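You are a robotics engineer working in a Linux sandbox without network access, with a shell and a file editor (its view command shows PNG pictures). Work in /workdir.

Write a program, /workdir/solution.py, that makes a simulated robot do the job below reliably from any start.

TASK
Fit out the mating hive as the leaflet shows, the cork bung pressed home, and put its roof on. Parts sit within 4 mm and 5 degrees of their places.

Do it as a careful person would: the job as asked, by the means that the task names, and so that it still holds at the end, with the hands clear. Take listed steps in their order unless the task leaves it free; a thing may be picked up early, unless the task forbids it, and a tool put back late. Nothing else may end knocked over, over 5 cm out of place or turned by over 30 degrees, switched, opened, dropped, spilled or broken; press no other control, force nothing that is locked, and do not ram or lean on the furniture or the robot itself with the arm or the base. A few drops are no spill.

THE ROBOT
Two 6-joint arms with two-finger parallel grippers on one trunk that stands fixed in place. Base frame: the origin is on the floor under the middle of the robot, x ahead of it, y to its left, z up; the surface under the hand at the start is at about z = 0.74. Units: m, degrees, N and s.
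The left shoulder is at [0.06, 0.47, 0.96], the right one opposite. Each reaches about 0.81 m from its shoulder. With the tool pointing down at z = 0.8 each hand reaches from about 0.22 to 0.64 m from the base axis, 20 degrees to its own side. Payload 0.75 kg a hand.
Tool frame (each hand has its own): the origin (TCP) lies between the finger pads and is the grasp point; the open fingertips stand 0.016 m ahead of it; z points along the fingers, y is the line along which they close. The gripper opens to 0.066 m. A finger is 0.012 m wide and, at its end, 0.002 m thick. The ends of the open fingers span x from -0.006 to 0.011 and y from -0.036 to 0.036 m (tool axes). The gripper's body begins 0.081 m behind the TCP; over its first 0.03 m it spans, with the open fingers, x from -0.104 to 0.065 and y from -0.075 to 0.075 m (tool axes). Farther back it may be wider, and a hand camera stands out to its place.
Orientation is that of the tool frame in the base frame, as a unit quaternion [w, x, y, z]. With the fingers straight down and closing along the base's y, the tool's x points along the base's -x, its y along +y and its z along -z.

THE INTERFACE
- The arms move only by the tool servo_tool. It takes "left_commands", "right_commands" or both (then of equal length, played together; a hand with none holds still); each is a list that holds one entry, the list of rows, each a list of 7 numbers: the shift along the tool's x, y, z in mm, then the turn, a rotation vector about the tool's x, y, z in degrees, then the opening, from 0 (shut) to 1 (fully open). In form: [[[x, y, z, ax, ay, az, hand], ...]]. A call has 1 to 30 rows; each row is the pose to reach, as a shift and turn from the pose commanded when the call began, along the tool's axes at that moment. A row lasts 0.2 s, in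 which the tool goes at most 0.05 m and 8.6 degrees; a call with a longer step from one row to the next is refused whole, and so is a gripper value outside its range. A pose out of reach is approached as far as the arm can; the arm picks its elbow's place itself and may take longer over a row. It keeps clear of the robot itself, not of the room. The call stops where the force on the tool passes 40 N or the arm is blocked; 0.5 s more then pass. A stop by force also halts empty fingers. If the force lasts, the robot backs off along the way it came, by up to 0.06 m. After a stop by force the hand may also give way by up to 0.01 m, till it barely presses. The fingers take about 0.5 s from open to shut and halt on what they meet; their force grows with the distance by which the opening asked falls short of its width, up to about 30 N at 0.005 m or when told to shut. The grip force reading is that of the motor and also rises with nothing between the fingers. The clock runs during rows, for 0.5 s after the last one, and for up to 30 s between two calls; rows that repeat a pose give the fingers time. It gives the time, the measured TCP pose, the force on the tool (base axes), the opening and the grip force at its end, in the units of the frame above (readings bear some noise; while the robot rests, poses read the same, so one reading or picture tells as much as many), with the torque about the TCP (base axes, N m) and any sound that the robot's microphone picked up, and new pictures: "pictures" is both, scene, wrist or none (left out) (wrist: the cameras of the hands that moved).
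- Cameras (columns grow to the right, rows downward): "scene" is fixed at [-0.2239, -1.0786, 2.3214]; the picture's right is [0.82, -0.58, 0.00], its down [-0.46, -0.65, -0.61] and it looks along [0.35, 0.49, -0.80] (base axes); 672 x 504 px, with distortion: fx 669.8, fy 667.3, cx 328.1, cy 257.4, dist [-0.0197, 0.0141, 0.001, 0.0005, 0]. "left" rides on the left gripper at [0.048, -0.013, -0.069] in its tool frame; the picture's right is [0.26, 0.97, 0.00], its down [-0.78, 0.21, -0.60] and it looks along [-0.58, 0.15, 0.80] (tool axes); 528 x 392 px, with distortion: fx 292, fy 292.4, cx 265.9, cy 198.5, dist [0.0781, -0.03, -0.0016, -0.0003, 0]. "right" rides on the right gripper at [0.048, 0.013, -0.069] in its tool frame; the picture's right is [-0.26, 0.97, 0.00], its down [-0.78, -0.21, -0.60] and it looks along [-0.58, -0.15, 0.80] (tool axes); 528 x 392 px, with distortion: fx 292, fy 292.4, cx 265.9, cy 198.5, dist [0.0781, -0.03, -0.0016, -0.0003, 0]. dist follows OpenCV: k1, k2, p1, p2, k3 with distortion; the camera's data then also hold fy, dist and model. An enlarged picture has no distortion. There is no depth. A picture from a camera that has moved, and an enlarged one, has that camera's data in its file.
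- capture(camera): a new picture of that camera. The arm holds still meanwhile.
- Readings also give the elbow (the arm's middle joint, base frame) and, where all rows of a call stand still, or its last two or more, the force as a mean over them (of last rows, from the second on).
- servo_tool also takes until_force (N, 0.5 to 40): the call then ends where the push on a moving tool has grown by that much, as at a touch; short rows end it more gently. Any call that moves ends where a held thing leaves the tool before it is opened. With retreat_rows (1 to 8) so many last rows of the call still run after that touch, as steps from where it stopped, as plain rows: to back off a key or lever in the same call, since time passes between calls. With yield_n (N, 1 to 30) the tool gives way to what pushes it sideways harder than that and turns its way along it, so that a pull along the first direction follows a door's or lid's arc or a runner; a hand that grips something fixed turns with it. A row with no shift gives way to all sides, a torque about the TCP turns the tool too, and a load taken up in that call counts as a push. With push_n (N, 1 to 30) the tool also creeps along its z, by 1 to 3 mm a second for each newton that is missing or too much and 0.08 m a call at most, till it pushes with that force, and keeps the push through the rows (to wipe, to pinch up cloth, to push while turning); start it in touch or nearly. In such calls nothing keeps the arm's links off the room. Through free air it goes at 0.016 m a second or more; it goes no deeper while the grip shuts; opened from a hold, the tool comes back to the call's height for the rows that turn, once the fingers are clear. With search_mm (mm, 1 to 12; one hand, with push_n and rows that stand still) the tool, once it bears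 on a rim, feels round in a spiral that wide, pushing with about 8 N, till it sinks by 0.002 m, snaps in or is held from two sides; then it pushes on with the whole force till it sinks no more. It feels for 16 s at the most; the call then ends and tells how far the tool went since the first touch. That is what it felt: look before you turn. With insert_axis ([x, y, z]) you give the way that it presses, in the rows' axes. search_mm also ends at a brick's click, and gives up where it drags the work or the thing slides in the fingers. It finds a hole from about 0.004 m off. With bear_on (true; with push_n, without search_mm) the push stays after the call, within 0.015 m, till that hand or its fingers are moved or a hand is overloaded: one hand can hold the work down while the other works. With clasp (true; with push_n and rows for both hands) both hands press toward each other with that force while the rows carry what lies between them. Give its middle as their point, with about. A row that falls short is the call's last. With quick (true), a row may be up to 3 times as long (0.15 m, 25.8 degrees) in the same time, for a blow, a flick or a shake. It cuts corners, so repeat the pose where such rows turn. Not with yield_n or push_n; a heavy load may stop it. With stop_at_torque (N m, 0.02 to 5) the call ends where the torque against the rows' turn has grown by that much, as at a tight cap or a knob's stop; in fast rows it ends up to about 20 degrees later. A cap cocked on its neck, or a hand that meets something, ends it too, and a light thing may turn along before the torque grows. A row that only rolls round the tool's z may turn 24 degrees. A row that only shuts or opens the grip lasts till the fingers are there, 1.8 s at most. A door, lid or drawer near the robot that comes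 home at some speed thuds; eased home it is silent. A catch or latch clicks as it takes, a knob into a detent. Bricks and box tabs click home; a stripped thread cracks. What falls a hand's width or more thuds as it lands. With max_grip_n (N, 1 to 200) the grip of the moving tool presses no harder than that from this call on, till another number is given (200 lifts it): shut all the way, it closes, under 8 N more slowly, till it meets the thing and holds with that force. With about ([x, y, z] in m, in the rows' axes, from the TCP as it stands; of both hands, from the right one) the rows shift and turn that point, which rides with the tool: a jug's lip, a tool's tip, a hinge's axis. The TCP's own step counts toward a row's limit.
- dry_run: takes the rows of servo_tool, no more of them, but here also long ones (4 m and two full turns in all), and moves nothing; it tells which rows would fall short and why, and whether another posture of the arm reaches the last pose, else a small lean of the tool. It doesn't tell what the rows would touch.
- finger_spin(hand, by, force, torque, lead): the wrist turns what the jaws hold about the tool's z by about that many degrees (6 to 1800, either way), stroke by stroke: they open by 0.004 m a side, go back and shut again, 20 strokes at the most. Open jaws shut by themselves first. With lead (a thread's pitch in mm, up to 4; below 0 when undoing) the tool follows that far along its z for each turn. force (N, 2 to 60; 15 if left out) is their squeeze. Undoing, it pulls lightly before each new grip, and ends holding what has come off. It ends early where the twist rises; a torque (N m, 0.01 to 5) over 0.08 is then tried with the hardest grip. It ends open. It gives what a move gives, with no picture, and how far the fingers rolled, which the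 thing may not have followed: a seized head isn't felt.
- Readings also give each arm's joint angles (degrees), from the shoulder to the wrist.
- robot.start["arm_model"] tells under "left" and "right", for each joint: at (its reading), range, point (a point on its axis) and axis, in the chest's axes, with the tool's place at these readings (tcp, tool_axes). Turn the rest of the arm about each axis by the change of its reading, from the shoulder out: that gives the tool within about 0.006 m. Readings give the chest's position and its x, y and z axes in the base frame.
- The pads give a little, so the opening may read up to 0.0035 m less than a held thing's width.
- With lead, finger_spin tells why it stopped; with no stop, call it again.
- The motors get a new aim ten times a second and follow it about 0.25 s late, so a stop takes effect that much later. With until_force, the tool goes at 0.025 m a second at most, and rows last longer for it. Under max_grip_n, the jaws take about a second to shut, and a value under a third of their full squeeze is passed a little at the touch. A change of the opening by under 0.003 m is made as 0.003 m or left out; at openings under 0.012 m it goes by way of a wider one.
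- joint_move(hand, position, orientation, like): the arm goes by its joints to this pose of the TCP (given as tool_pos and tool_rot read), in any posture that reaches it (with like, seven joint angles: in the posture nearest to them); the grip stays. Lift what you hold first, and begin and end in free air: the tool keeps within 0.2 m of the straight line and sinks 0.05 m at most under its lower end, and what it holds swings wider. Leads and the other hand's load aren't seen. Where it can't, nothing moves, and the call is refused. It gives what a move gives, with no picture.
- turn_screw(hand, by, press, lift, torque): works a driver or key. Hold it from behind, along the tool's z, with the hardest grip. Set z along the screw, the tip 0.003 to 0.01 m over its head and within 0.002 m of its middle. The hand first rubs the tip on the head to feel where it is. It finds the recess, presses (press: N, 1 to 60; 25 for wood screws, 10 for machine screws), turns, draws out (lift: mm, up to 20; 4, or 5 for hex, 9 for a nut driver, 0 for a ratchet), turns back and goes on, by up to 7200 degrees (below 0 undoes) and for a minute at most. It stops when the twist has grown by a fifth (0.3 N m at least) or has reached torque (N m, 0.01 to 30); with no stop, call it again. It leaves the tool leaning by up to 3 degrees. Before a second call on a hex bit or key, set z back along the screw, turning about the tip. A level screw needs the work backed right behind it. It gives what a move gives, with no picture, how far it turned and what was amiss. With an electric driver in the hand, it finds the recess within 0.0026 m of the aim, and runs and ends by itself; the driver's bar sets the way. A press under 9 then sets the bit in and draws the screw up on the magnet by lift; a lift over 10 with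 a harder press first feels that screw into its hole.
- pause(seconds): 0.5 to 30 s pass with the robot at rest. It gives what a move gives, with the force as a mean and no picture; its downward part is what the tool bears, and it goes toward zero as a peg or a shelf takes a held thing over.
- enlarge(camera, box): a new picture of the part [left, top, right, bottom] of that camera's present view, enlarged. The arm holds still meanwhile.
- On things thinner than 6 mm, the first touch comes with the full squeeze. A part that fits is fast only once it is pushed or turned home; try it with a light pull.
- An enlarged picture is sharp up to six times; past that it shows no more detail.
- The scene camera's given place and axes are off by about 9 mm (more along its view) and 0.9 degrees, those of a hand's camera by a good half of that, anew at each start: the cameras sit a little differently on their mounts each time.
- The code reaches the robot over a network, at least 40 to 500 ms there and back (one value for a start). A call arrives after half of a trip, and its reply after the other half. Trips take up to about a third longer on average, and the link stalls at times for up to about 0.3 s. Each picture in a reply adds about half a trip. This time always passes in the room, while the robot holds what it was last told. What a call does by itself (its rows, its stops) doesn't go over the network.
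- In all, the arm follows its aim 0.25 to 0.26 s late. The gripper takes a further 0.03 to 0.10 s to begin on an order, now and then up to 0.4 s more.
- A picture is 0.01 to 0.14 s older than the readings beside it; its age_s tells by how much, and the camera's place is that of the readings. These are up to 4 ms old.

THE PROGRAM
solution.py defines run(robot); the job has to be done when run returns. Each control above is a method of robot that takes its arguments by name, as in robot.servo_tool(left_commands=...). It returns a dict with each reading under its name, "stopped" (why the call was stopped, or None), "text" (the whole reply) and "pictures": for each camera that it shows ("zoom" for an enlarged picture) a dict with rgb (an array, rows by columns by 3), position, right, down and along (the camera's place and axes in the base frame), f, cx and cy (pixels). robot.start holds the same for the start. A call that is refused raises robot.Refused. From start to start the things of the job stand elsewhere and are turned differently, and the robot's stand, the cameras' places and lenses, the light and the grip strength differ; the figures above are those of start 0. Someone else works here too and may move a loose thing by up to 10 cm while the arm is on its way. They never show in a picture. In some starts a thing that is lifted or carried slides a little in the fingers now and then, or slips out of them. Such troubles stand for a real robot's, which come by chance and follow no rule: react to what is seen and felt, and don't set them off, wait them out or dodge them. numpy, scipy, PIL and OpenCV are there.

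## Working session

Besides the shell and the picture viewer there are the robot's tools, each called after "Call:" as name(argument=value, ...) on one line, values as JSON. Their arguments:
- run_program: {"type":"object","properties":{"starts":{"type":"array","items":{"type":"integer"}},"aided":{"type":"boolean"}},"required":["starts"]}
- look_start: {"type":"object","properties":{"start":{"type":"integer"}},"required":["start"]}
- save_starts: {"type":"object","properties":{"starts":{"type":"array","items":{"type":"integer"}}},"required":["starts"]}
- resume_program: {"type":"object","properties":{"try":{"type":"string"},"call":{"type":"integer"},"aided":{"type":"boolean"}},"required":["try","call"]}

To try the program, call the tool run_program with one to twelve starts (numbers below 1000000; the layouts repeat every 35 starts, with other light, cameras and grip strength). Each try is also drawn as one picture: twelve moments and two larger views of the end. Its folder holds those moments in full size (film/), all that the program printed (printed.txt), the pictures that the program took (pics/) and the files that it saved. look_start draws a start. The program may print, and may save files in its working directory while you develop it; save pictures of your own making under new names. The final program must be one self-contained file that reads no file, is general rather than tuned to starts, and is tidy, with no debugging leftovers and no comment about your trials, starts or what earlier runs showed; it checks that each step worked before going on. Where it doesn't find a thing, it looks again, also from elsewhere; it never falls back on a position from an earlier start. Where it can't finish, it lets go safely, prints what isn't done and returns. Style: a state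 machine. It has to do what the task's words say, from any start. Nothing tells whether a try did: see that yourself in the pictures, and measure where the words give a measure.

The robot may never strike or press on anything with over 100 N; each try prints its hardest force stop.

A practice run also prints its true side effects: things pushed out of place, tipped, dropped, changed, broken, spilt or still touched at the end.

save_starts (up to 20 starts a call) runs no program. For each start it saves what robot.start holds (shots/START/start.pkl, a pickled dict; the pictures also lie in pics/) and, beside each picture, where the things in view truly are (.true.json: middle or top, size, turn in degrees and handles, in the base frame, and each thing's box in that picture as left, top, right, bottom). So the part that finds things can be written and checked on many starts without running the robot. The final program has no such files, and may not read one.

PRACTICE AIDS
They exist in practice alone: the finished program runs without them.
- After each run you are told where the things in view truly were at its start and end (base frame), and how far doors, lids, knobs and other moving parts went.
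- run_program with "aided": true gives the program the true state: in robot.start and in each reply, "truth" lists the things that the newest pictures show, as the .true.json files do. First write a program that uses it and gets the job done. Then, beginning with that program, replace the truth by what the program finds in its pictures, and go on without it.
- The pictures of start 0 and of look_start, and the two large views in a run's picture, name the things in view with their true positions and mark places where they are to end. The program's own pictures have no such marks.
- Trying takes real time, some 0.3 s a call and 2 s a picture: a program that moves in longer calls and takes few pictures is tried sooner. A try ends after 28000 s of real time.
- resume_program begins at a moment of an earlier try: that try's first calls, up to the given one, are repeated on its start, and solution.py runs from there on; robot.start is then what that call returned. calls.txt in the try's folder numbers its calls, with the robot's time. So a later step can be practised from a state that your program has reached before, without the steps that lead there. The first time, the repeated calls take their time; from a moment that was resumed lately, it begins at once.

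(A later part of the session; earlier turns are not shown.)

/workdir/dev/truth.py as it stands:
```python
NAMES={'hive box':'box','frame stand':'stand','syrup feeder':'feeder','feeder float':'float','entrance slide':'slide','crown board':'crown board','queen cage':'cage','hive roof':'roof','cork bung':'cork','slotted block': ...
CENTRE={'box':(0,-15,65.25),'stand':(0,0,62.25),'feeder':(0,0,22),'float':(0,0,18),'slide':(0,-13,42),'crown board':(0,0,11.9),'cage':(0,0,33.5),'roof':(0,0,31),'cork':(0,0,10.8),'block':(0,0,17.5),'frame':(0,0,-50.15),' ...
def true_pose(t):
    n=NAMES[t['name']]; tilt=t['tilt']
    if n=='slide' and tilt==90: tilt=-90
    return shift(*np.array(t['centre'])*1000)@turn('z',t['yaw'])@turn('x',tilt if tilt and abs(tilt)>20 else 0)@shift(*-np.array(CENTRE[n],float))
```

```bash
cd /workdir; for r in 021_start24 022_start24; do echo == $r; grep -v "settle\|swing\|jaws" runs/$r/log.txt | head -60 | cut -c1-200; cat runs/$r/printed.txt; done; grep -h "DROP\|RUMMAGE\|GAVE UP\|SKIP" runs/024_start{55,211,215,217}/log.txt | cut -c1-160 | head -90
```

```text
== 021_start24
   0    0.0 == survey  
   4    8.0 calibrate right True ['0.78/4', '0.78/2', '0.78/3'] [-1.3 -2.6 -1.8  0.1 -0.3  0.1] 
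   6    8.0   pic 1 right try roof 1.02 0.75 [ 563.2 -433.3  768.5]
   6    8.0 FOUND roof [ 560.5 -426.3  740. ] vs truth [ 0.5  0.7 -0. ] tilt 0/0
   7    8.0   pic 3 right try block 0.78 0.75 [ 354.3 -501.8  756.6]
   7    8.0 FOUND block [ 353.7 -503.3  740. ] vs truth [-1.3  1.7  0.5] tilt 0/0
   8    8.0   pic 5 right try slide 0.92 0.83 [ 285.8 -603.3  744.7]
   8    8.0 FOUND slide [ 243.5 -592.1  742.8] vs truth [-2.   2.7  0.2] tilt 71/71
   9    8.0   pic 7 right try cage 0.87 0.73 [ 372.  -600.9  776.5]
   9    8.0 FOUND cage [ 371.9 -600.9  740. ] vs truth [-2.   1.1  0.5] tilt 0/0
   9    8.0 look_down [ 520 -620  440    0    0] missing [box, stand, crown board, feeder, float, float, cork] (10.5s)
  12   25.6 calibrate left True ['0.78/5', '0.78/7', '0.78/11'] [ 3.4 -5.5  9.  -0.1  0.2 -0.1] 
  14   25.6   pic 9 left try crown board 0.92 0.77 [512.5 418.2 751.8]
  14   25.6 FOUND crown board [505.  422.2 740. ] vs truth [-1.   2.2 -0.1] tilt 0/0
  14   25.6 look_down [520 400 440   0   0] missing [box, stand, feeder, float, float, cork] (4.5s)
  17   34.2   pic 10 left crown board True 0.67/1 0.67/1 len 1127 moved [ 0.7  0.2 -0.8  0.1 -0.   0.1] vs truth [-0.6  3.3 -0.1] tilt 0/0
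  19   34.2   pic 11 left try stand 0.83 0.68 [409.1 161.6 801.9]
  19   34.2 FOUND stand [408.6 161.5 740. ] vs truth [-1.6  2.4  0.3] tilt 0/0
  19   34.2 look_down [520 130 440   0   0] missing [box, feeder, float, float, cork] (7.0s)
  22   45.1   pic 12 right block True 0.67/2 0.67/1 len 1248 moved [-1.9 -2.5 -0.3 -0.1  0.1 -0. ] vs truth [-3.8  1.5  0.5] tilt 0/0
  22   45.1   pic 12 right roof True 0.74/5 0.74/1 len 1146 moved [-0.4  0.4  0.8 -0.2 -0.   0. ] vs truth [-4.8  0.8  0. ] tilt 0/0
  24   45.1   pic 13 right try float 0.66 0.62 [ 307.9 -394.2  758.3]
  24   45.1 FOUND float [ 307.8 -394.2  740. ] vs truth [-3.3 -0.2  0. ] tilt 0/0
  25   45.1   pic 15 right try float 0.68 0.64 [ 557.4 -153.3  758.9]
  25   45.1 FOUND float [ 557.7 -153.1  740. ] vs truth [-3.4 -1.1  0. ] tilt 0/0
  25   45.1 look_down [ 520 -370  440    0    0] missing [box, feeder, cork] (4.7s)
  28   54.0   pic 16 right stand True 0.50/2 0.51/1 len 1632 moved [ 1.6 -4.1 -1.9 -0.1 -0.1 -0.3] vs truth [-4.   0.4  0.2] tilt 0/0
  28   54.0   pic 16 right roof True 0.69/1 0.69/1 len 1148 moved [-0.2 -0.1 -0.6  0.   0.  -0. ] vs truth [-4.1  0.7  0. ] tilt 0/0
  29   54.0   pic 17 right try box 0.80 0.70 [ 392.6 -130.5  804.8]
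  29   54.0 FOUND box [ 407.4 -127.5  739.9] vs truth [-4.4 -0.6  0.2] tilt 0/0
  30   54.0   pic 19 right try feeder 0.80 0.69 [ 350.6 -302.4  761.1]
  30   54.0 FOUND feeder [ 350.8 -302.3  739.9] vs truth [-4.2 -1.2 -0.1] tilt 0/0
  31   54.0   pic 21 right try cork 0.67 0.62 [277.4  87.6 751.6]
  31   54.0 FOUND cork [277.2  87.9 740. ] vs truth [-3.8 -1.1 -0.2] tilt 0/0
  31   54.0 look_down [ 520 -120  440    0    0] missing [] (5.3s)
  34   62.7   pic 22 left crown board True 0.64/1 0.64/1 len 1131 moved [ 0.2 -0.3 -0.3 -0.  -0.  -0. ] vs truth [-1.6  0.3 -0.1] tilt 0/0
  35   62.7   pic 23 left try stand 0.86 0.70 [407.5 158.6 802.9]
  35   62.7 FOUND stand [407.4 158.9 740.1] vs truth [-2.9 -0.1  0.3] tilt 0/0
  35   62.7 look_down [406.1 159.5 440.    0.    0. ] missing [] (3.4s)
  38   70.2   pic 24 left box True 0.68/1 0.69/1 len 6018 moved [ 0.4  0.8 -0.3  0.2  0.1  0.1] vs truth [-4.7 -0.6  0.2] tilt 0/0
  41   74.1   pic 25 right box True 0.67/4 0.67/1 len 6293 moved [ 0.5  1.3 -0.5  0.1 -0.1 -0.1] vs truth [-4.6 -0.2  0.2] tilt 0/0
  41   74.1 PLAN feeder 0.2 R12>box 
  41   74.1 STAGE None (2.5s)
  41   74.1 PLAN feeder 0.2 R12>box 
  41   74.1 == reach feeder 
  45   86.7   pic 26 right feeder True 0.68/4 0.68/1 len 1184 moved [ 4.  -2.4 -0.1 -0.2 -0.6 -0.1] vs truth [-4.1 -0.4 -0.1] tilt 0/0
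  45   86.7 == grasp feeder 
  48   89.8   pic 27 right feeder True 0.64/1 0.64/0 len 1095 moved [ 0.2  0.1 -0.1 -0.  -0.   0. ] vs truth [-4.1 -0.4 -0.1] tilt 0/0
  56  100.0   pic 28 right feeder True 0.62/0 0.62/0 len 992 moved [ 0.1 -0.2  0.3 -0.1 -0.2  0. ] vs truth [-4.6 -0.7  0.2] tilt 0/0
  56  100.0   in hand [-0.  -0.1 -0.3  0.1 -0.2 -0. ] 
  56  100.0 == carry feeder 
  60  122.0 == insert feeder 
  63  124.5   pic 29 left box True 0.65/2 0.65/2 len 1913 moved [ 2.7 -0.2  3.   0.3 -0.2 -0.1] vs truth [-4.4 -0.3  0.2] tilt 0/0
  63  124.5   pic 29 left feeder True 0.61/2 0.62/0 len 1128 moved [-2.5  0.   0.2 -0.   0.6 -0.2] vs truth [-4.8  1.1 -0.2] tilt 1/1
  64  124.5   pic 30 right box True 0.60/2 0.60/1 len 647 moved [-0.3 -0.9  0.2 -0.2  0.1  0.1] vs truth [-4.4 -0.2  0.2] tilt 0/0
  64  124.5   pic 30 right feeder True 0.63/8 0.63/0 len 997 moved [ 0.3  0.1 -0.1  0.1  0.   0. ] vs truth [-4.5  0.9 -0.4] tilt 0/1
  68  131.3   lower 40.5 height 41.8 at [-0.2 -0.3 41.7 -0.   0.2  0.1] 
  70  132.4   pic 31 left box True 0.64/2 0.64/0 len 1710 moved [-0.2 -0.2 -0.2 -0.   0.   0. ] vs truth [-4.5 -0.2  0.2] tilt 0/0
  70  132.4   pic 31 left feeder True 0.60/1 0.60/0 len 1074 moved [-0.8 -0.1 -0.2 -0.1  0.6 -0.1] vs truth [-4.6  1.2 -0.4] tilt 0/1
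  71  132.4   pic 32 right box True 0.59/1 0.59/1 len 628 moved [ 0.  -0.2  0.1 -0.1 -0.  -0. ] vs truth [-4.5 -0.2  0.2] tilt 0/0
The hive is fitted out and roofed.
fitted 12 troubles 0 calls 796 cpu 233
== 022_start24
time_s: 397.5
left_tool_pos: [0.4248, 0.1059, 1.0183]
left_tool_rot: [0.009, 0.645, 0.764, 0.0]
left_wrist_force: [-4.3, 2.9, -3.2]
left_wrist_torque: [-0.12, -0.23, 0.02]
left_opening: 0.0
left_finger_force: 23.9
left_joint angles: [45.0, 33.3, 0.0, 49.0, -0.1, 96.7, -35.3]
left_elbow: [0.2121, 0.3179, 1.1778]
right_tool_pos: [0.3867, -0.143, 0.9253]
right_tool_rot: [0.404, -0.1, 0.907, 0.067]
right_wrist_force: [1.2, -0.2, 0.0]
right_wrist_torque: [0.09, 0.07, -0.04]
right_opening: 0.0659
right_finger_force: 0.2
right_joint angles: [57.4, 9.1, 0.0, 119.8, -71.4, 31.5, 102.1]
right_elbow: [0.1169, -0.3801, 1.2469]
left joints allow a turn about the tool's z of: [140.0, -210.0]
chest position: [-0.0001, -0.0001, 0.96]
chest axes: [[1.0, 0.0, 0.0], [0.0, 1.0, 0.0], [0.0, 0.0, 1.0]]
stopped in row 20 (left hand): the held thing left the tool; the commanded pose is now the measured one
stopped in row 20 (left hand): the held thing left the tool; the commanded pose is now the measured one
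[('comb frame', [0.39, 0.231, 0.814], -75.0, 0), ('comb frame', [0.403, 0.185, 0.815], -75.0, 4), ('comb frame', [0.419, 0.127, 0.811], -176.0, 15), ('frame stand', [0.409, 0.159, 0.802], -75.0, 0)]
 103  315.8 DROP cork from [380.9 120.9 902.4]
 113  337.8 RUMMAGE cork False [] vs truth [  1.5 -44.5  -4.2] tilt 90/0 6s
 118  357.8 RUMMAGE cork True [frame, stand] vs truth [-22.1 100.2 120.1] tilt 90/117 5s
 243  678.8 DROP float from [ 321.6 -520.7  787.7]
 252  697.3 RUMMAGE float True [] vs truth [5.8 2.4 0. ] tilt 0/0 9s
 308  858.6 DROP excluder from [383.6 171.3 949.7]
 320  886.0 RUMMAGE excluder True [box] vs truth [-104.7 -170.7   48. ] tilt 86/14 23s
 334  959.6 RUMMAGE excluder False [] vs truth [-104.9 -171.1   47.2] tilt 86/14 22s
 338  986.6 RUMMAGE excluder True [] vs truth [-175.7 -279.5  -62.9] tilt 86/52 20s
 357 1065.0 RUMMAGE excluder False [] vs truth [-176.3 -281.4  -52.4] tilt 86/52 29s
 361 1100.0 RUMMAGE excluder True [] vs truth [-186.4 -424.7  -75.6] tilt 86/0 20s
 361 1100.0 GAVE UP no way to move the excluder
 361 1100.0 SKIP excluder
 481 1422.4 GAVE UP not found: frame
 114  301.4 DROP float from [ 400.7 -221.8  909.2]
 129  329.9 RUMMAGE float False [] vs truth [ -26.7 -103.1  -13.9] tilt 0/0 8s
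 133  344.0 RUMMAGE float False [] vs truth [ -26.7 -103.1  -13.9] tilt 0/0 8s
 141  369.2 RUMMAGE float False [] vs truth [ -26.7 -103.1  -13.9] tilt 0/0 8s
 148  396.7 GAVE UP not found: float
 148  396.7 SKIP float
 167  445.1 DROP float from [ 373.6 -247.   919.4]
 176  462.2 RUMMAGE float False [] vs truth [ -42.9 -351.7  -13.8] tilt 0/0 6s
 180  473.7 RUMMAGE float False [] vs truth [ -42.9 -351.7  -13.8] tilt 0/0 8s
 187  499.2 RUMMAGE float False [] vs truth [ -42.9 -351.7  -13.8] tilt 0/0 6s
 193  519.8 RUMMAGE float False [] vs truth [ -42.9 -351.7  -13.8] tilt 0/0 7s
 193  519.8 GAVE UP not found: float
 193  519.8 SKIP float
 210  571.7 DROP slide from [ 559.3 -536.   823.9]
 425  970.5 DROP frame from [ 467.3 -352.7  955.7]
 436  996.1 RUMMAGE frame True [frame, stand] vs truth [5.4 2.5 7.4] tilt 0/12 23s
 776 1504.0 RUMMAGE slide True [] vs truth [-4.6 15.8 -3.9] tilt 90/84 47s
 813 1620.0 RUMMAGE frame True [] vs truth [ 3.9 -5.4  0.1] tilt 0/0 25s
 887 1807.7 GAVE UP not found: stand
 887 1807.7 SKIP frame
 887 1807.7 GAVE UP not found: stand
  91  241.2 DROP float from [ 475.9 -416.8  785.5]
  99  258.1 RUMMAGE float True [] vs truth [ 6.  -2.7  0. ] tilt 0/0 8s
 150  392.5 DROP float from [ 343.6 -438.3  799.3]
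 311  702.8 DROP frame from [ 406.7 -214.5  939.3]
 322  727.3 RUMMAGE frame True [frame, stand] vs truth [24.4  1.5 15.8] tilt 0/26 26s
 346  817.3 RUMMAGE frame True [frame, stand] vs truth [14.2 -1.2 14.2] tilt 0/20 23s
 889 1787.3 GAVE UP not found: stand
 889 1787.3 SKIP frame
 889 1787.3 GAVE UP not found: stand
  55  162.2 DROP feeder from [ 594.8 -215.4  928.1]
  70  195.2 RUMMAGE feeder False [] vs truth [-214.8 -254.3 -113. ] tilt 26/0 29s
  78  243.4 RUMMAGE feeder False [] vs truth [-214.8 -254.3 -113. ] tilt 26/0 29s
  86  295.1 RUMMAGE feeder False [] vs truth [-214.8 -254.3 -113. ] tilt 26/0 28s
  86  295.1 GAVE UP not found: feedergrep: runs/022_start24/log.txt: No such file or directory
```

```bash
cd /workdir; sed -n 1,150p src/g_plan.py; sed -n 75,143p src/d_belief.py
```

```text
# --------------------------------------------------------------------------------------- planning

Leg = namedtuple('Leg', 'arm grip site')    # an arm takes a thing with a grip and brings it to a site
MIDAIR = [shift(x, y, BENCH + z) @ turn('z', heading) for x, y, z, heading in zip(*grid((300, 380), (-40, 40), (290, 330), range(0, 360, 20)))]


def on_bench(shape, rest, x, y, heading):
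    """The pose of a shape that lies on the bench, turned as in rest, with its middle over x, y."""
    middle = apply(rest, shape.middle)[0]
    return shift(x, y, BENCH) @ turn('z', heading) @ shift(-middle[0], -middle[1], -apply(rest, shape.corners)[:, 2].min()) @ rest


def present_grip(thing):
    """The grip in which a thing is, with some leeway for how it differs from the one that was meant."""
    return Grip(inv(thing.local), thing.holder.grip.width, np.inf, 2.0)


class Planner:
    """Chooses arms and grips, and where a thing has to be put down or handed over on its way."""
    REGRASP, HANDOVER = 6.0, 5.0

    def __init__(self, cell):
        self.cell, self.tried = cell, Counter()

    def shun(self, arm, tool):
        """Make a tool pose, on a thing or at a site, dearer for an arm, so that a new try goes another way."""
        self.tried[arm, tool.tobytes()] += 1

    def shunned(self, arm, tool):
        return 4 * self.tried[arm, tool.tobytes()]

    @staticmethod
    def reach(arm, tools, rise):
        """The strain of a move between each tool pose and that far above it, and the readings on the way."""
        q = arm.solve(shift(z=np.array([0, 0.15, 0.45, 1]) * rise).reshape(4, *[1] * (tools.ndim - 2), 4, 4) @ tools)
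        return strain(q).max(0), q

    def postures(self, arm, thing, grips, site, bodies, taking):
        """For each symmetry and grip, the cost of taking the thing from the site, or else of leaving it there."""
        T = site.pose
        cost, q = self.reach(arm, T @ thing.kind.symmetry[:, None] @ np.array([grip.tool for grip in grips]), max(site.rise, HOVER))
        widths, leeway = (np.broadcast_to(values, cost.shape) for values in zip(*[(grip.width, grip.leeway) for grip in grips]))
        for width in np.unique(widths):
            which = np.isfinite(cost) & (widths == width)
            if which.any():
                balls = arm.balls(q[:, which], min(width + 2 * (ROOM if taking else SLACK), OPEN))
                gap = clearance(*balls, bodies + [(thing.shape, T)] * taking, 4.0).min(0)
                cost[which] += 4 - gap + reserve((0.5 - gap - leeway[which]) / (0.5 + GRAZE))
        return cost

    def table(self, thing, grips, site, taking=True):
        """The cost at a site for each arm and grip, in one row, at the best symmetry."""
        bodies = self.cell.room + self.cell.bodies(thing)
        cost = np.array([self.postures(arm, thing, grips, site, bodies, taking).min(0) for arm in self.cell.arms])
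        if grips[-1].leeway:
            cost[:, -1] += self.shunned(thing.holder, site.local @ thing.holder.grip.tool)
        return cost.ravel()

    def free_spots(self, thing, reserved=(), rests=None):
        """Sites on the bench with room all round: the nearest to the right arm, and the nearest to both arms."""
        x, y = grid(np.arange(290, 620, 20), np.arange(-740, 440, 20))
        left, right = (np.hypot(x - arm.shoulder[0, 3], y - arm.shoulder[1, 3]) for arm in self.cell.arms)
        bodies, sites = self.cell.room[2:] + self.cell.bodies(thing) + list(reserved), []
        headings = (0,) if len(thing.kind.symmetry) > 2 else range(0, 360 // len(thing.kind.symmetry), 30)
        for rest in rests or thing.kind.rests:
            half = np.ptp(apply(rest, thing.shape.corners)[:, :2], axis=0) / 2
            footprint = np.stack(grid(*[np.linspace(-h, h, 2 + int(h / 10)) for h in half], [3]), 1)
            for heading in headings:
                T = on_bench(thing.shape, rest, x, y, heading)
                probes = apply(shift(x, y, BENCH) @ turn('z', heading), footprint)
                gap = clearance(probes, 0.0, bodies, 45.0)
                gap[(probes[..., :2] < self.cell.corner + 5).any((1, 2))] = 0
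                for cost in (np.abs(right - 380), np.maximum(right, left - 60)):
                    best = np.where(gap > 14, cost - 3 * gap, np.inf).argmin()
                    if gap[best] > 14:
                        sites.append(Site(None, T[best], ()))
        return sites

    def berths(self, thing):
        """Free sites in the stand and in the block."""
        sites = [Site(getattr(self.cell, base), local, gates) for base, local, gates in thing.kind.berths]
        return [site for site in sites if site.base.known and
                clearance(apply(site.pose, thing.shape.probes), 0.0, self.cell.bodies(thing, site.base)) > 5]

    def handovers(self, thing, grips, giver, givable):
        """For each grip of the giver and of the taker, the cost of the best handover, and the thing's pose in it."""
        tools, turned = np.array([grip.tool for grip in grips]), thing.kind.symmetry[:, None] @ np.array([grip.tool for grip in grips])
        cost, where = np.full((len(grips),) * 2, np.inf), np.zeros((len(grips),) * 2, int)
        if np.ptp((tools @ PINCH)[:, :3, 3], axis=0).max() < 10:
            return cost, where
        poses, taker = np.array(MIDAIR)[:, None] @ shift(z=-thing.shape.high[2]), giver.other
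        giving, taking = self.reach(giver, poses @ tools, HOVER)[0], self.reach(taker, poses[:, None] @ turned, HOVER)[0]
        centres, radii = map(np.array, zip(*[taker.hand_balls(grip.width + 2 * ROOM) for grip in grips]))
        centres = apply(shift(z=[-HOVER, -12, 0, 12, HOVER])[:, None, None] @ turned, centres)
        for k in np.flatnonzero(givable & np.isfinite(giving).any(0)):
            gap = clearance(centres, radii[0], giver.hand_bodies(tools[k], grips[k].width + 2 * ROOM), 20.0).min(0)
            total = (giving[:, k, None, None] + taking + np.where(gap > 7, (20 - gap) / 5, np.inf)).min(1)
            cost[k], where[k] = total.min(0), total.argmin(0)
        return cost, where

    def ways(self, thing, rounds):
        """The grips, and for each arm and grip the least cost of getting the thing into it, with the legs that do so.

        Each round allows the thing to be put down twice and handed over once."""
        arms, grips = self.cell.arms, list(thing.kind.grips)
        if thing.holder:
            grips.append(present_grip(thing))
        count, own = len(grips), np.array([grip.cost + self.shunned(arm, grip.tool) for arm in arms for grip in grips])
        if thing.holder:
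            cost = np.where(np.arange(2 * count) == (arms.index(thing.holder) + 1) * count - 1, 0, np.inf)
        else:
            cost = self.table(thing, grips, thing.whereabouts) + own
        legs = [[Leg(arms[k // count], grips[k % count], None)] for k in range(2 * count)]

        def offer(k, price, source, site):
            if price < cost[k]:
                cost[k] = price
                legs[k] = legs[source][:-1] + [legs[source][-1]._replace(site=site), Leg(arms[k // count], grips[k % count], None)]

        sites = [(site, self.table(thing, grips, site)) for site in self.berths(thing) + self.free_spots(thing)] if rounds else []
        for _ in range(rounds):
            for site, there in 2 * sites:
                source = (cost + there).argmin()
                for k, price in enumerate(cost[source] + there[source] + self.REGRASP + there + own):
                    offer(k, price, source, site)
            for first, giver in zip((0, count), arms):
                passing, where = self.handovers(thing, grips, giver, np.isfinite(cost[first:first + count]))
                passing += cost[first:first + count, None] + own[count - first:2 * count - first] + self.HANDOVER
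                for k, source in enumerate(passing.argmin(0)):
                    site = Site(None, MIDAIR[where[source, k]] @ shift(z=-thing.shape.high[2]), None)
                    offer(count - first + k, passing[source, k], first + source, site)
        return grips, cost, legs

    def plan(self, thing, goals):
        """The cost and the legs of the best way to bring the thing to one of these sites."""
        best = np.inf, None
        for rounds, enough in enumerate((self.HANDOVER + 2, 2 * DEAR, np.inf)):
            grips, cost, legs = self.ways(thing, rounds)
            for goal in goals:
                total = cost + self.table(thing, grips, goal, taking=False)
                k = total.argmin()
                if total[k] < best[0]:
                    best = total[k], legs[k][:-1] + [legs[k][-1]._replace(site=goal)]
            if best[0] < enough:
                break
        return best


        P[:, self.slot] *= keep
        P[self.slot, self.slot] += covariance


def spread_in(frame, length, angle):
    """Like spread, with the deviations along and about the axes of a frame other than the twist's own."""
    return adjoint(frame) @ spread(length, angle) @ adjoint(frame).T


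class Site(namedtuple('Site', 'base local gates')):
    """A place for a thing, in another thing or else in the base frame.

    The gates are the heights over it at which the thing, on its way down, enters something narrow."""

    @property
    def pose(self):
        return self.base.pose @ self.local if self.base else self.local

    @property
    def bases(self):
        return [self.base] + self.base.bases if self.base else []

    @property
    def rise(self):
        return max(self.gates, default=20) + 12


class Thing(Node):
    def __init__(self, belief, name, kind):
        super().__init__(belief, None, EYE4, np.zeros((6, 6)))
        self.name, self.kind, self.shape = name, kind, kind.shape
        self.site = self.holder = None
        self.missed = False         # by the latest picture that should have shown it
        self.lifted = False         # at some time, so that it may have fallen
        self.sightline = np.zeros(3)    # along which that picture was taken

    @property
    def known(self):
        return bool(self.holder or self.site and (not self.site.base or self.site.base.known))

    @property
    def bases(self):
        """What the thing rests in, what that rests in, and so on."""
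        return self.site.bases if self.site else []

    @property
    def whereabouts(self):
        return self.site._replace(local=self.local) if self.site else Site(None, self.pose, ())

    def play(self, size):
        """Covariance of a slip in the fingers, or of a push where the thing rests, of about this size."""
        if self.holder:
            return spread_in(inv(self.local) @ PINCH, size * np.array([1, 0.2, 1]), size * np.array([0.4, 1.5, 0.4]))
        lift = min(size, 5) * (0.6 if self.site.base or self.pose[2, 2] < 0.99 else 0.05)
        return spread_in(pose(rotation=self.pose[:3, :3].T), (size, size, lift), (lift, lift, size))

    def rest(self, site, size):
        self.site, self.holder, self.missed = site, None, False
        self.parent, self.local = site.base, site.local
        self.loosen(self.play(size), keep=0)

    def forget(self):
        self.local = self.pose
        self.site = self.holder = self.parent = None

    def hold(self, arm, grip):
        self.site, self.holder = None, arm
        self.parent, self.local = arm.tool, inv(grip.tool)
        self.loosen(self.play(1.5), keep=0)
```

```bash
cd /workdir; grep -v "settle\|swing\|jaws" runs/024_start215/log.txt | awk '$1>=311' | grep -n "==\|FOUND\|look_down\|RUMMAGE\|PLAN\|stand" | cut -c1-170 | awk 'NR<=45 || /start_over|survey|look_down|try stand|FOUND|GAVE/' | head -120
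```

```text
2: 311  702.8 == recover frame Stopped('forced drop')
3: 311  702.8 == seek frame 
4: 314  710.4   pic 94 left stand True 0.72/0 0.72/0 len 1731 moved [ 0.3  0.1 -0.1 -0.1  0.1  0. ] vs truth [ 3.9 -0.2  0.2] tilt 0/0
6: 318  720.7   pic 95 left stand True 0.67/2 0.67/1 len 2717 moved [ 0.9 -0.4  1.4  0.  -0.2  0.1] vs truth [ 3.8 -0.1  0.2] tilt 0/0
7: 321  727.3   pic 96 left stand True 0.61/1 0.61/0 len 3245 moved [-0.2  0.9  0.1  0.1 -0.1  0. ] vs truth [ 3.7 -0.1  0.2] tilt 0/0
9: 322  727.3 RUMMAGE frame True [frame, stand] vs truth [24.4  1.5 15.8] tilt 0/26 26s
10: 322  727.3 look_down [520 130 440   0   0] missing [] (26.6s)
11: 322  727.3 PLAN frame 10.7 L24>air R35>box (7.7s)
13: 322  727.3 PLAN frame 10.7 L24>air R35>box (6.9s)
14: 322  727.3 == reach frame 
15: 325  777.0   pic 98 left stand True 0.64/2 0.64/1 len 842 moved [ 0.1 -0.3 -0.1 -0.  -0.1 -0.1] vs truth [ 3.7 -0.2  0.2] tilt 0/0
18: 325  777.0 == grasp frame 
20: 334  790.1 == recover frame Lost(frame)
21: 335  792.5 == seek frame 
22: 338  799.9   pic 100 left stand True 0.65/0 0.65/0 len 2534 moved [-0.  -0.   0.8  0.  -0.1  0.1] vs truth [ 3.7 -0.2  0.2] tilt 0/0
25: 341  806.4   pic 101 right stand True 0.59/1 0.59/0 len 3070 moved [-0.4  0.1  0.2 -0.1  0.2 -0. ] vs truth [ 3.7 -0.1  0.2] tilt 0/0
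26: 345  817.3   pic 102 left stand True 0.59/0 0.59/0 len 3538 moved [-0.1  0.3 -0.3  0.   0.  -0. ] vs truth [ 3.7 -0.2  0.2] tilt 0/0
28: 346  817.3 RUMMAGE frame True [frame, stand] vs truth [14.2 -1.2 14.2] tilt 0/20 23s
29: 346  817.3 look_down [485.2 161.6 440.    0.    0. ] missing [] (23.3s)
30: 346  817.3 PLAN frame 11.0 L24>air R45>box (7.6s)
32: 346  817.3 PLAN frame 11.0 L24>air R45>box (6.7s)
33: 346  817.3 == reach frame 
34: 350  869.5   pic 104 left stand True 0.68/1 0.68/0 len 2020 moved [ 0.1 -0.2 -0.4 -0.  -0.  -0. ] vs truth [ 3.7 -0.2  0.2] tilt 0/0
37: 350  869.5 == grasp frame 
41: 360  884.3 == carry frame 
44: 364  898.2 == reach frame 
46: 368  907.8 == grasp frame 
50: 379  922.0 == carry frame 
51: 382  937.6 == insert frame 
172: 544 1141.0 == recover frame Stuck('the frame does not go in')
173: 546 1148.6 PLAN frame 14.7 R45>stand R45>box (5.5s)
174: 546 1148.6 == carry frame 
175: 549 1171.8 == insert frame 
176: 553 1175.6   pic 161 left stand True 0.66/7 0.66/0 len 1276 moved [ 0.   0.8  0.2  0.1 -0.1  0.3] vs truth [ 3.1 -0.5  0.3] tilt 0/0
178: 554 1175.6   pic 162 right stand True 0.54/1 0.54/0 len 250 moved [-0.5 -0.   0.2  0.   0.1  0.1] vs truth [ 3.2 -0.6  0.3] tilt 0/0
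181: 563 1187.4   pic 163 left stand True 0.67/2 0.67/0 len 1246 moved [-0.1  0.1 -0.  -0.  -0.   0.1] vs truth [ 3.2 -0.6  0.3] tilt 0/0
183: 564 1187.4   pic 164 right stand True 0.55/4 0.55/1 len 429 moved [-0.4  0.4  0.6  0.1  0.1 -0. ] vs truth [ 3.2 -0.6  0.3] tilt 0/0
187: 570 1198.0   pic 165 left stand True 0.64/5 0.64/1 len 879 moved [ 0.2  0.2  0.1  0.  -0.   0.1] vs truth [ 3.2 -0.6  0.3] tilt 0/0
189: 571 1198.0   pic 166 right stand True 0.57/8 0.54/1 len 604 moved [-0.3  0.4  0.7 -0.  -0.  -0. ] vs truth [ 3.2 -0.6  0.3] tilt 0/0
192: 579 1208.7   pic 167 left stand True 0.64/1 0.64/0 len 845 moved [ 0.1 -0.1  0.   0.  -0.   0. ] vs truth [ 3.2 -0.6  0.3] tilt 0/0
194: 580 1208.7   pic 168 right stand True 0.69/2 0.69/0 len 461 moved [-0.3  0.3  0.   0.   0.   0. ] vs truth [ 3.2 -0.6  0.3] tilt 0/0
198: 581 1211.9 == release frame 
199: 587 1219.2   pic 169 right stand True 0.73/4 0.73/2 len 618 moved [-0.1  0.8 -0.1  0.1  0.  -0. ] vs truth [ 3.3 -0.6  0.3] tilt 0/0
201: 588 1219.2   pic 170 left stand True 0.68/1 0.68/0 len 930 moved [ 0.1 -0.1  0.  -0.  -0.   0. ] vs truth [ 3.2 -0.6  0.3] tilt 0/0
204: 588 1219.2 PLAN frame 8.9 R45>box (4.8s)
348: 771 1512.0 == start_over frame 
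349: 773 1521.6 == survey frame 
352: 778 1528.8 FOUND roof [ 618.1 -596.6  740. ] vs truth [ 4.1 -0.7  0. ] tilt 0/0
354: 779 1528.8 FOUND block [ 357.1 -562.2  740. ] vs truth [ 2.1 -7.3  0.5] tilt 0/0
356: 780 1528.8 FOUND slide [ 644.8 -364.8  743.8] vs truth [-3.8  0.9  0.7] tilt 71/72
357: 780 1528.8 look_down [ 520 -620  440    0    0] missing [box, stand, crown board, cage, cork] (15.1s)
360: 785 1551.3 FOUND crown board [550.  325.6 740. ] vs truth [ 4.  -0.4 -0.1] tilt 0/0
362: 786 1551.3 look_down [520 400 440   0   0] missing [box, stand, cage, cork] (5.3s)
365: 790 1561.5 look_down [520 130 440   0   0] missing [box, stand, cage, cork] (4.5s)
369: 794 1570.3 FOUND box [ 404.2 -268.9  740.1] vs truth [ 7.6 -3.5  0.3] tilt 0/0
371: 795 1570.3 FOUND cage [ 385.8 -458.7  740. ] vs truth [ 6.8 -3.6  0.5] tilt 0/0
373: 796 1570.3 FOUND cork [ 560.4 -208.8  740. ] vs truth [ 9.4 -4.8 -0.2] tilt 0/0
374: 796 1570.3 look_down [ 520 -370  440    0    0] missing [stand] (9.1s)
376: 799 1583.9 look_down [ 520 -120  440    0    0] missing [stand] 
378: 802 1591.2 look_down [ 400. -620.  340.   25.    0.] missing [stand] 
380: 806 1604.2 look_down [400. 400. 340.  25.   0.] missing [stand] 
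382: 809 1609.5 look_down [400. 130. 340.  25.   0.] missing [stand] 
385: 812 1614.5 look_down [ 400. -370.  340.   25.    0.] missing [stand] 
387: 815 1620.1 look_down [ 400. -120.  340.   25.    0.] missing [stand] 
390: 819 1631.7 look_down [ 620. -620.  380.  -25.    0.] missing [stand] 
392: 824 1646.1 look_down [620. 400. 380. -25.   0.] missing [stand] 
394: 827 1651.3 look_down [620. 130. 380. -25.   0.] missing [stand] 
397: 830 1656.6 look_down [ 620. -370.  380.  -25.    0.] missing [stand] 
398: 834 1669.8 look_down [ 620. -120.  380.  -25.    0.] missing [stand] 
401: 838 1682.0 look_down [ 460. -620.  400.  -30.    0.] missing [stand] 
403: 841 1687.6 look_down [460. 400. 400. -30.   0.] missing [stand] 
405: 844 1692.5 look_down [460. 130. 400. -30.   0.] missing [stand] 
409: 847 1697.6 look_down [ 460. -370.  400.  -30.    0.] missing [stand] 
411: 850 1703.7 look_down [ 460. -120.  400.  -30.    0.] missing [stand] 
413: 855 1718.9 look_down [ 660.  -620.   340.    25.     0.1] missing [stand] 
415: 858 1724.3 look_down [660.  400.  340.   25.    0.1] missing [stand] 
417: 861 1729.5 look_down [660.  130.  340.   25.    0.1] missing [stand] 
419: 864 1735.1 look_down [ 660.  -370.   340.    25.     0.1] missing [stand] 
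420: 867 1740.2 look_down [ 660.  -120.   340.    25.     0.1] missing [stand] 
422: 870 1747.1 look_down [ 340.  -620.   360.   -10.     0.1] missing [stand] 
424: 873 1753.1 look_down [340.  400.  360.  -10.    0.1] missing [stand] 
426: 876 1758.2 look_down [340.  130.  360.  -10.    0.1] missing [stand] 
429: 879 1763.3 look_down [ 340.  -370.   360.   -10.     0.1] missing [stand] 
431: 882 1768.5 look_down [ 340.  -120.   360.   -10.     0.1] missing [stand] 
434: 889 1787.3 GAVE UP not found: stand
436: 889 1787.3 GAVE UP not found: stand
```

```bash
cd /workdir; ls -t dev | head -40; cat dev/t_room.py | head -40; ls dev/t_stand* dev/t_rum* 2>/dev/null
```

```text
hive.py
offline_solution.py
drops.py
t_room.py
layouts_random.pkl
t_stand.py
fake.py
t_map.py
offline.py
randlay.py
layouts.pkl
hooks.py
t_doubt.py
t_slide.py
t_find.py
t_scan.py
replay.py
aided.py
t_roof.py
t_roof0.py
t_scale.py
t_edge.py
t_jump.py
osum.py
t_read4.py
t_read3.py
t_read2.py
t_read.py
t_vent.py
study8.py
study7.py
study6.py
plot.py
mklay.py
k2.py
k1.py
study5.py
t_cal4.py
t_cal3.py
t_cal2.py
import pickle,types,sys,time
from hive import *
exec(open('truth.py').read())
LAY=pickle.load(open('layouts_random.pkl','rb'))
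def make(n):
    cell=Cell(types.SimpleNamespace(start=pickle.load(open(f'/workdir/shots/{n if n<32 else 0}/start.pkl','rb'))))
    for t in sorted([t for t in LAY[n] if t['name'] in NAMES],key=lambda t:t['name']!='frame stand'):
        nm=NAMES[t['name']]; T=true_pose(t); free=[x for x in cell.things if x.name==nm and not x.known]
        if not free or nm in('frame','excluder'): continue
        T[2,3]=BENCH if T[2,2]>.99 else T[2,3]; free[0].rest(Site(None,T,()),2)
    cell.bound_room(); cell.bound_bench(); return cell
if __name__=='__main__':
  for n in range(32):
    cell=make(n); P=Planner(cell); out=[]
    for t in cell.parts:
        if t.known and not t.bases:
            own=np.tile([g.cost for g in t.kind.grips],2)
            a=(P.table(t,t.kind.grips,t.whereabouts)+own).min()
            if a<5: continue
            s=''
            for o in cell.on_bench():
                if o is t: continue
                gap=clearance(apply(t.pose,t.shape.probes),0.,[(o.shape,o.pose)],60.)
                if gap<60:
                    site,o.site=o.site,None; b=(P.table(t,t.kind.grips,t.whereabouts)+own).min(); o.site=site
                    if b<a-1: s+=' -%s(%.0f) %.0f'%(o.name,gap,b)
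            out.append('%s %.0f%s'%(t.name,a,s))
    print(n,' | '.join(out))
dev/t_stand.py
```

```bash
cd /workdir; cat src/c_vision.py | sed -n 1,221p
```

```text
# ----------------------------------------------------------------------------------------- vision

Match = namedtuple('Match', 'pose score evidence information pull')
Outline = namedtuple('Outline', 'pixels normals lengths scale jacobian')


class View:
    """One picture, free of distortion. Poses given to it are in its camera's frame."""

    def __init__(self, rgb, focal=1.0, centre=(0, 0)):
        self.rgb, self.focal, self.centre = rgb, focal, np.array(centre)
        self.size = np.array(rgb.shape[1::-1])
        log = np.log(cv2.GaussianBlur(rgb.astype(np.float32), (0, 0), 0.8) + 25)
        self.tones = np.dstack([log.mean(2), 1.2 * (log[..., 0] - log[..., 1]), 0.8 * (log[..., 1] - log[..., 2])])
        soft = cv2.GaussianBlur(self.tones, (0, 0), 0.8)
        self.slopes = cv2.Sobel(soft, -1, 1, 0) / 8, cv2.Sobel(soft, -1, 0, 1) / 8
        self.faint = 0.004 + 1.5 * float(np.median(norm(np.dstack(self.slopes), axis=2)))
        self._half = self._bins = None

    @classmethod
    def of(cls, picture):
        rgb, f, cx, cy = picture['rgb'], picture['f'], picture['cx'], picture['cy']
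        if 'dist' in picture:
            lens, ideal = (np.array([[f, 0, cx], [0, fy, cy], [0, 0, 1]]) for fy in (picture['fy'], f))
            maps = cv2.initUndistortRectifyMap(lens, np.array(picture['dist'], float), None, ideal, rgb.shape[1::-1], cv2.CV_32FC1)
            rgb = cv2.remap(rgb, *maps, cv2.INTER_CUBIC, borderMode=cv2.BORDER_REPLICATE)
        return cls(rgb, f, (cx, cy))

    def half(self):
        if self._half is None:
            w, h = self.size // 2
            small = cv2.resize(self.rgb[:2 * h, :2 * w].astype(np.float32), (w, h), interpolation=cv2.INTER_AREA)
            self._half = View(small, self.focal / 2, (self.centre - 0.5) / 2)
        return self._half

    def wood(self):
        """The tones of the bench."""
        tones = self.tones[::4, ::4].reshape(-1, 3)
        woody = (np.abs(tones[:, 1:] - (0.23, 0.26)) < (0.15, 0.11)).all(1)
        return np.median(tones[woody] if woody.mean() > 0.05 else tones, axis=0)

    def painted(self, points, paint):
        """How well the picture bears out a paint at these points; above 0.1 it does. A pale paint may show as glare."""
        uv = self.pixels(points)[None]
        like = likeness(self.read(self.tones, uv) - self.wood(), paint) + 0.27 * (paint == 'wood')
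        glare = 0.25 if paint in ('wood', 'zinc', 'white') else 0
        return np.maximum(like, np.where(self.read(self.rgb, uv).max(2) > 248, glare, -1)).mean()

    def pixels(self, points):
        return self.centre + self.focal * points[..., :2] / np.maximum(points[..., 2:], 1)

    def shows(self, points, border=3):
        uv = self.pixels(points)
        return (points[..., 2] > 20) & (uv > border).all(-1) & (uv < self.size - 1 - border).all(-1)

    @staticmethod
    def read(image, uv):
        uv = uv.astype(np.float32)
        return cv2.remap(image, uv[..., 0], uv[..., 1], cv2.INTER_LINEAR, borderMode=cv2.BORDER_REPLICATE)

    def edginess(self, across, along):
        """Near 1 on a clear edge of the wanted direction, about 0 on texture, below 0 on one that crosses it."""
        across, along = norm(across, axis=-1), norm(along, axis=-1)
        return (across - along) / (np.hypot(across, along) + self.faint)

    def bins(self):
        if self._bins is None:
            gx, gy = self.slopes
            turns = [(float(np.cos(a)), float(np.sin(a))) for a in np.arange(8) * np.pi / 8]
            self._bins = [cv2.GaussianBlur(self.edginess(c * gx + s * gy, c * gy - s * gx), (0, 0), 0.6) for c, s in turns]
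        return self._bins

    def samples(self, shape, M, bodies):
        index = shape.showing(inv(M)[:3, 3])
        points = apply(M, shape.points[index])
        inside = self.shows(points)
        return index[inside][~hidden(points[inside], np.zeros(3), bodies)]

    def outline(self, shape, M, index):
        """The samples in the picture, and how far each moves across its edge for a twist of the shape."""
        points, run = apply(M, shape.points[index]), shape.tangents[index] @ M[:3, :3].T
        depth = np.maximum(points[:, 2:], 1)
        flat = run[:, :2] - points[:, :2] * run[:, 2:] / depth
        stretch, scale = norm(flat, axis=1) + 1e-9, self.focal / depth[:, 0]
        normals = np.c_[-flat[:, 1], flat[:, 0]] / stretch[:, None]
        push = np.c_[normals, -(normals * points[:, :2] / depth).sum(1)] @ M[:3, :3] * scale[:, None]
        return Outline(self.pixels(points), normals, stretch * scale * shape.lengths[index], scale,
                       np.c_[push, np.cross(shape.points[index], push)])

    def nearest_edges(self, line, width, low, high):
        """For each sample, the offset along its normal of the likeliest edge between the bounds, and how clear that is."""
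        steps = np.arange(-int(2 * width) - 3, int(2 * width) + 4)
        across = line.pixels[:, None] + steps[:, None] * line.normals[:, None]
        along = (line.normals[:, ::-1] * (1, -1))[:, None]
        profile = sum(self.read(self.tones, across + k * along) for k in (-1.5, 0, 1.5)) / 3
        slope = norm(profile[:, 2:] - profile[:, :-2], axis=2) / 2
        mid = slope[:, 1:-1]
        clear = ((mid >= slope[:, 2:]) & (mid > slope[:, :-2])) * mid / (mid + 2 * self.faint)
        clear *= (steps[2:-2] > low[:, None]) & (steps[2:-2] < high[:, None])
        best, row = (clear * np.exp(-0.5 * (steps[2:-2] / width) ** 2)).argmax(1), np.arange(len(mid))
        a, b, c = (slope[row, best + k] for k in range(3))
        return steps[best + 2] + np.clip(0.5 * (a - c) / (a - 2 * b + c - 1e-9), -0.5, 0.5), clear[row, best]

    def support(self, line):
        """The picture's edginess at each sample."""
        slack = np.maximum(0.5, 0.25 * line.scale)[:, None, None] * np.array([-1, 0, 1])[:, None]
        gx, gy = (self.read(g, line.pixels[:, None] + slack * line.normals[:, None]) for g in self.slopes)
        c, s = line.normals.T[..., None, None]
        return self.edginess(c * gx + s * gy, c * gy - s * gx).max(1)

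    def refine(self, shape, M, expected, covariance, bodies, widths):
        """Pull the shape onto the picture's edges, held back by what is known of its pose."""
        prior = np.linalg.inv(covariance)
        for k, width in enumerate(widths):
            if k % 3 == 0:
                index = self.samples(shape, M, bodies)
                if len(index) < 10:
                    return None
            line = self.outline(shape, M, index)
            width = max(width, 0.45 * np.median(line.scale))
            lengths, low, high = claims(line)
            offset, clear = self.nearest_edges(line, width, low - 0.3 * width, high + 0.3 * width)
            trust = clear * lengths / np.maximum(12, 10 * line.scale) / (0.1 + (0.15 * line.scale) ** 2)
            J, drift, step = line.jacobian, log6(inv(expected) @ M), np.zeros(6)
            for _ in range(4):
                weight = trust / (1 + (2 * (offset - J @ step) / width) ** 2) ** 2
                information, pull = J.T @ (J * weight[:, None]), J.T @ (weight * offset)
                step = np.linalg.solve(information + prior, pull - prior @ drift)
            M = M @ exp6(step)
        line = self.outline(shape, M, index)
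        lengths, support = claims(line)[0], self.support(line)
        return Match(M, np.average(support, weights=lengths), lengths @ (support - 0.25), information, pull - information @ step)

    def sweep(self, line, reach):
        """The outline's mean edginess for every shift of up to reach pixels."""
        size = 2 * reach + 1
        every = slice(None, None, 1 + len(line.pixels) // 240)
        direction = np.round(np.arctan2(line.normals[every, 1], line.normals[every, 0]) * 8 / np.pi).astype(int) % 8
        corner = np.round(line.pixels[every]).astype(int)
        padded = [cv2.copyMakeBorder(b, reach, reach, reach, reach, cv2.BORDER_CONSTANT) for b in self.bins()]
        total = np.zeros((size, size), np.float32)
        for k, (u, v), length in zip(direction, corner, line.lengths[every].tolist()):
            total += length * padded[k][v:v + size, u:u + size]
        return total / line.lengths[every].sum()

    def match(self, shape, M, covariance, bodies):
        """The best match of a shape that is expected at M with this covariance, or None.

        Shifts across the picture are swept; the two widest of the other directions are sampled."""
        index = self.samples(shape, M, bodies)
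        if len(index) < 10:
            return None
        middle = shape.points[index].mean(0)
        x, y, z = apply(M, middle)[0]
        lens = self.focal / z * np.array([[1, 0, -x / z], [0, 1, -y / z]]) @ M[:3, :3]
        lens = np.c_[lens, np.cross(middle, lens)]
        blur = lens @ covariance @ lens.T + np.eye(2)
        root = square_root(covariance - covariance @ lens.T @ np.linalg.solve(blur, lens @ covariance))
        line = self.outline(shape, M, index)
        _, sizes, modes = np.linalg.svd(line.jacobian @ root / np.sqrt(len(index)), False)
        reach, view, coarse = 3 * np.sqrt(np.linalg.eigvalsh(blur)[1]), self, 1
        while max(reach, 5 * sizes[0]) > 25 * coarse and shape.radius * view.focal > 60 * z:
            view, coarse = view.half(), 2 * coarse
        n = int(min(reach / coarse, 120)) + 1
        moves = coarse * np.stack(grid(*[np.arange(-n, n + 1)] * 2)[::-1], 1)
        costs, starts = moves @ np.linalg.inv(blur), []
        counts = np.minimum(sizes[:2] / coarse * 1.2, (7, 3)).astype(int)
        for draw in np.stack(grid(*[np.arange(-c, c + 1) * 2.6 / (c + 0.5) for c in counts]), 1):
            trial = M @ exp6(root @ modes[:2].T @ draw)
            inside = index[view.shows(apply(trial, shape.points[index]), 0)]
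            if 2 * len(inside) > len(index):
                merit = view.sweep(view.outline(shape, trial, inside), n)
                merit = merit - 0.005 * ((costs * moves).sum(1).reshape(merit.shape) + draw @ draw)
                starts += [(merit.flat[k], trial @ exp6(covariance @ lens.T @ costs[k])) for k in peaks(merit, 2)]
        starts.sort(key=lambda start: -start[0])
        widths = np.geomspace(np.clip(min(sizes[0], max(sizes[2], coarse)) + 1.5 * coarse, 2.5, 9), 1.5, 6)
        found = [self.refine(shape, start, M, covariance, bodies, widths) for _, start in starts[:4]]
        found = [m._replace(evidence=m.evidence / claims(line)[0].sum()) for m in found if m]
        return max(found, key=lambda m: m.evidence - 0.004 * surprise(M, m.pose, covariance), default=None)


def likeness(tint, paint):
    """How much more a colour, given as its difference from the bench's, is like the paint than the bench is."""
    own = np.array(TINTS[paint], np.float32)
    scale = np.float32([0.35, 1, 1]) / np.float32(0.11 + 0.2 * norm(own[1:]))
    like, bench = (np.exp(-0.5 * ((scale * (colour - own)) ** 2).sum(-1)) for colour in (tint, 0))
    return (like - bench) * (0.4 if paint == 'wood' else 1)


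def claims(line):
    """Edges that run side by side compete for what the picture shows.

    For each sample: its share of its length, and how far its claim reaches to either side."""
    near = cKDTree(line.pixels).query(line.pixels, min(14, len(line.pixels)))[1]
    offsets, normals = line.pixels[near] - line.pixels[:, None], line.normals[:, None]
    across, along = (offsets * normals).sum(2), (offsets * normals[..., ::-1] * (1, -1)).sum(2)
    reach = (line.lengths[near] + line.lengths[:, None]) / 2
    overlap = np.clip(reach - np.abs(along), 0, np.minimum(line.lengths[near], line.lengths[:, None])) / line.lengths[:, None]
    overlap *= np.abs((line.normals[near] * normals).sum(2)) > 0.9
    crowd = (overlap * np.exp(-0.5 * (across / 1.8) ** 2)).sum(1)
    low, high = (np.where((overlap > 0.25) & (side * across > 1), np.abs(across), 99).min(1) * side / 2 for side in (-1, 1))
    return line.lengths / np.maximum(crowd, 1), low, high


def square_root(covariance):
    values, vectors = np.linalg.eigh(covariance)
    return vectors * np.sqrt(np.maximum(values, 0))


def peaks(image, count):
    """Flat indices of the highest local maxima."""
    image = image.astype(np.float32)
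    tops = np.flatnonzero(image >= cv2.dilate(image, np.ones((5, 5), np.uint8)))
    return tops[np.argsort(-image.ravel()[tops])[:count]]


def surprise(expected, found, covariance):
    twist = log6(inv(expected) @ found)
    return twist @ np.linalg.solve(covariance, twist)
```

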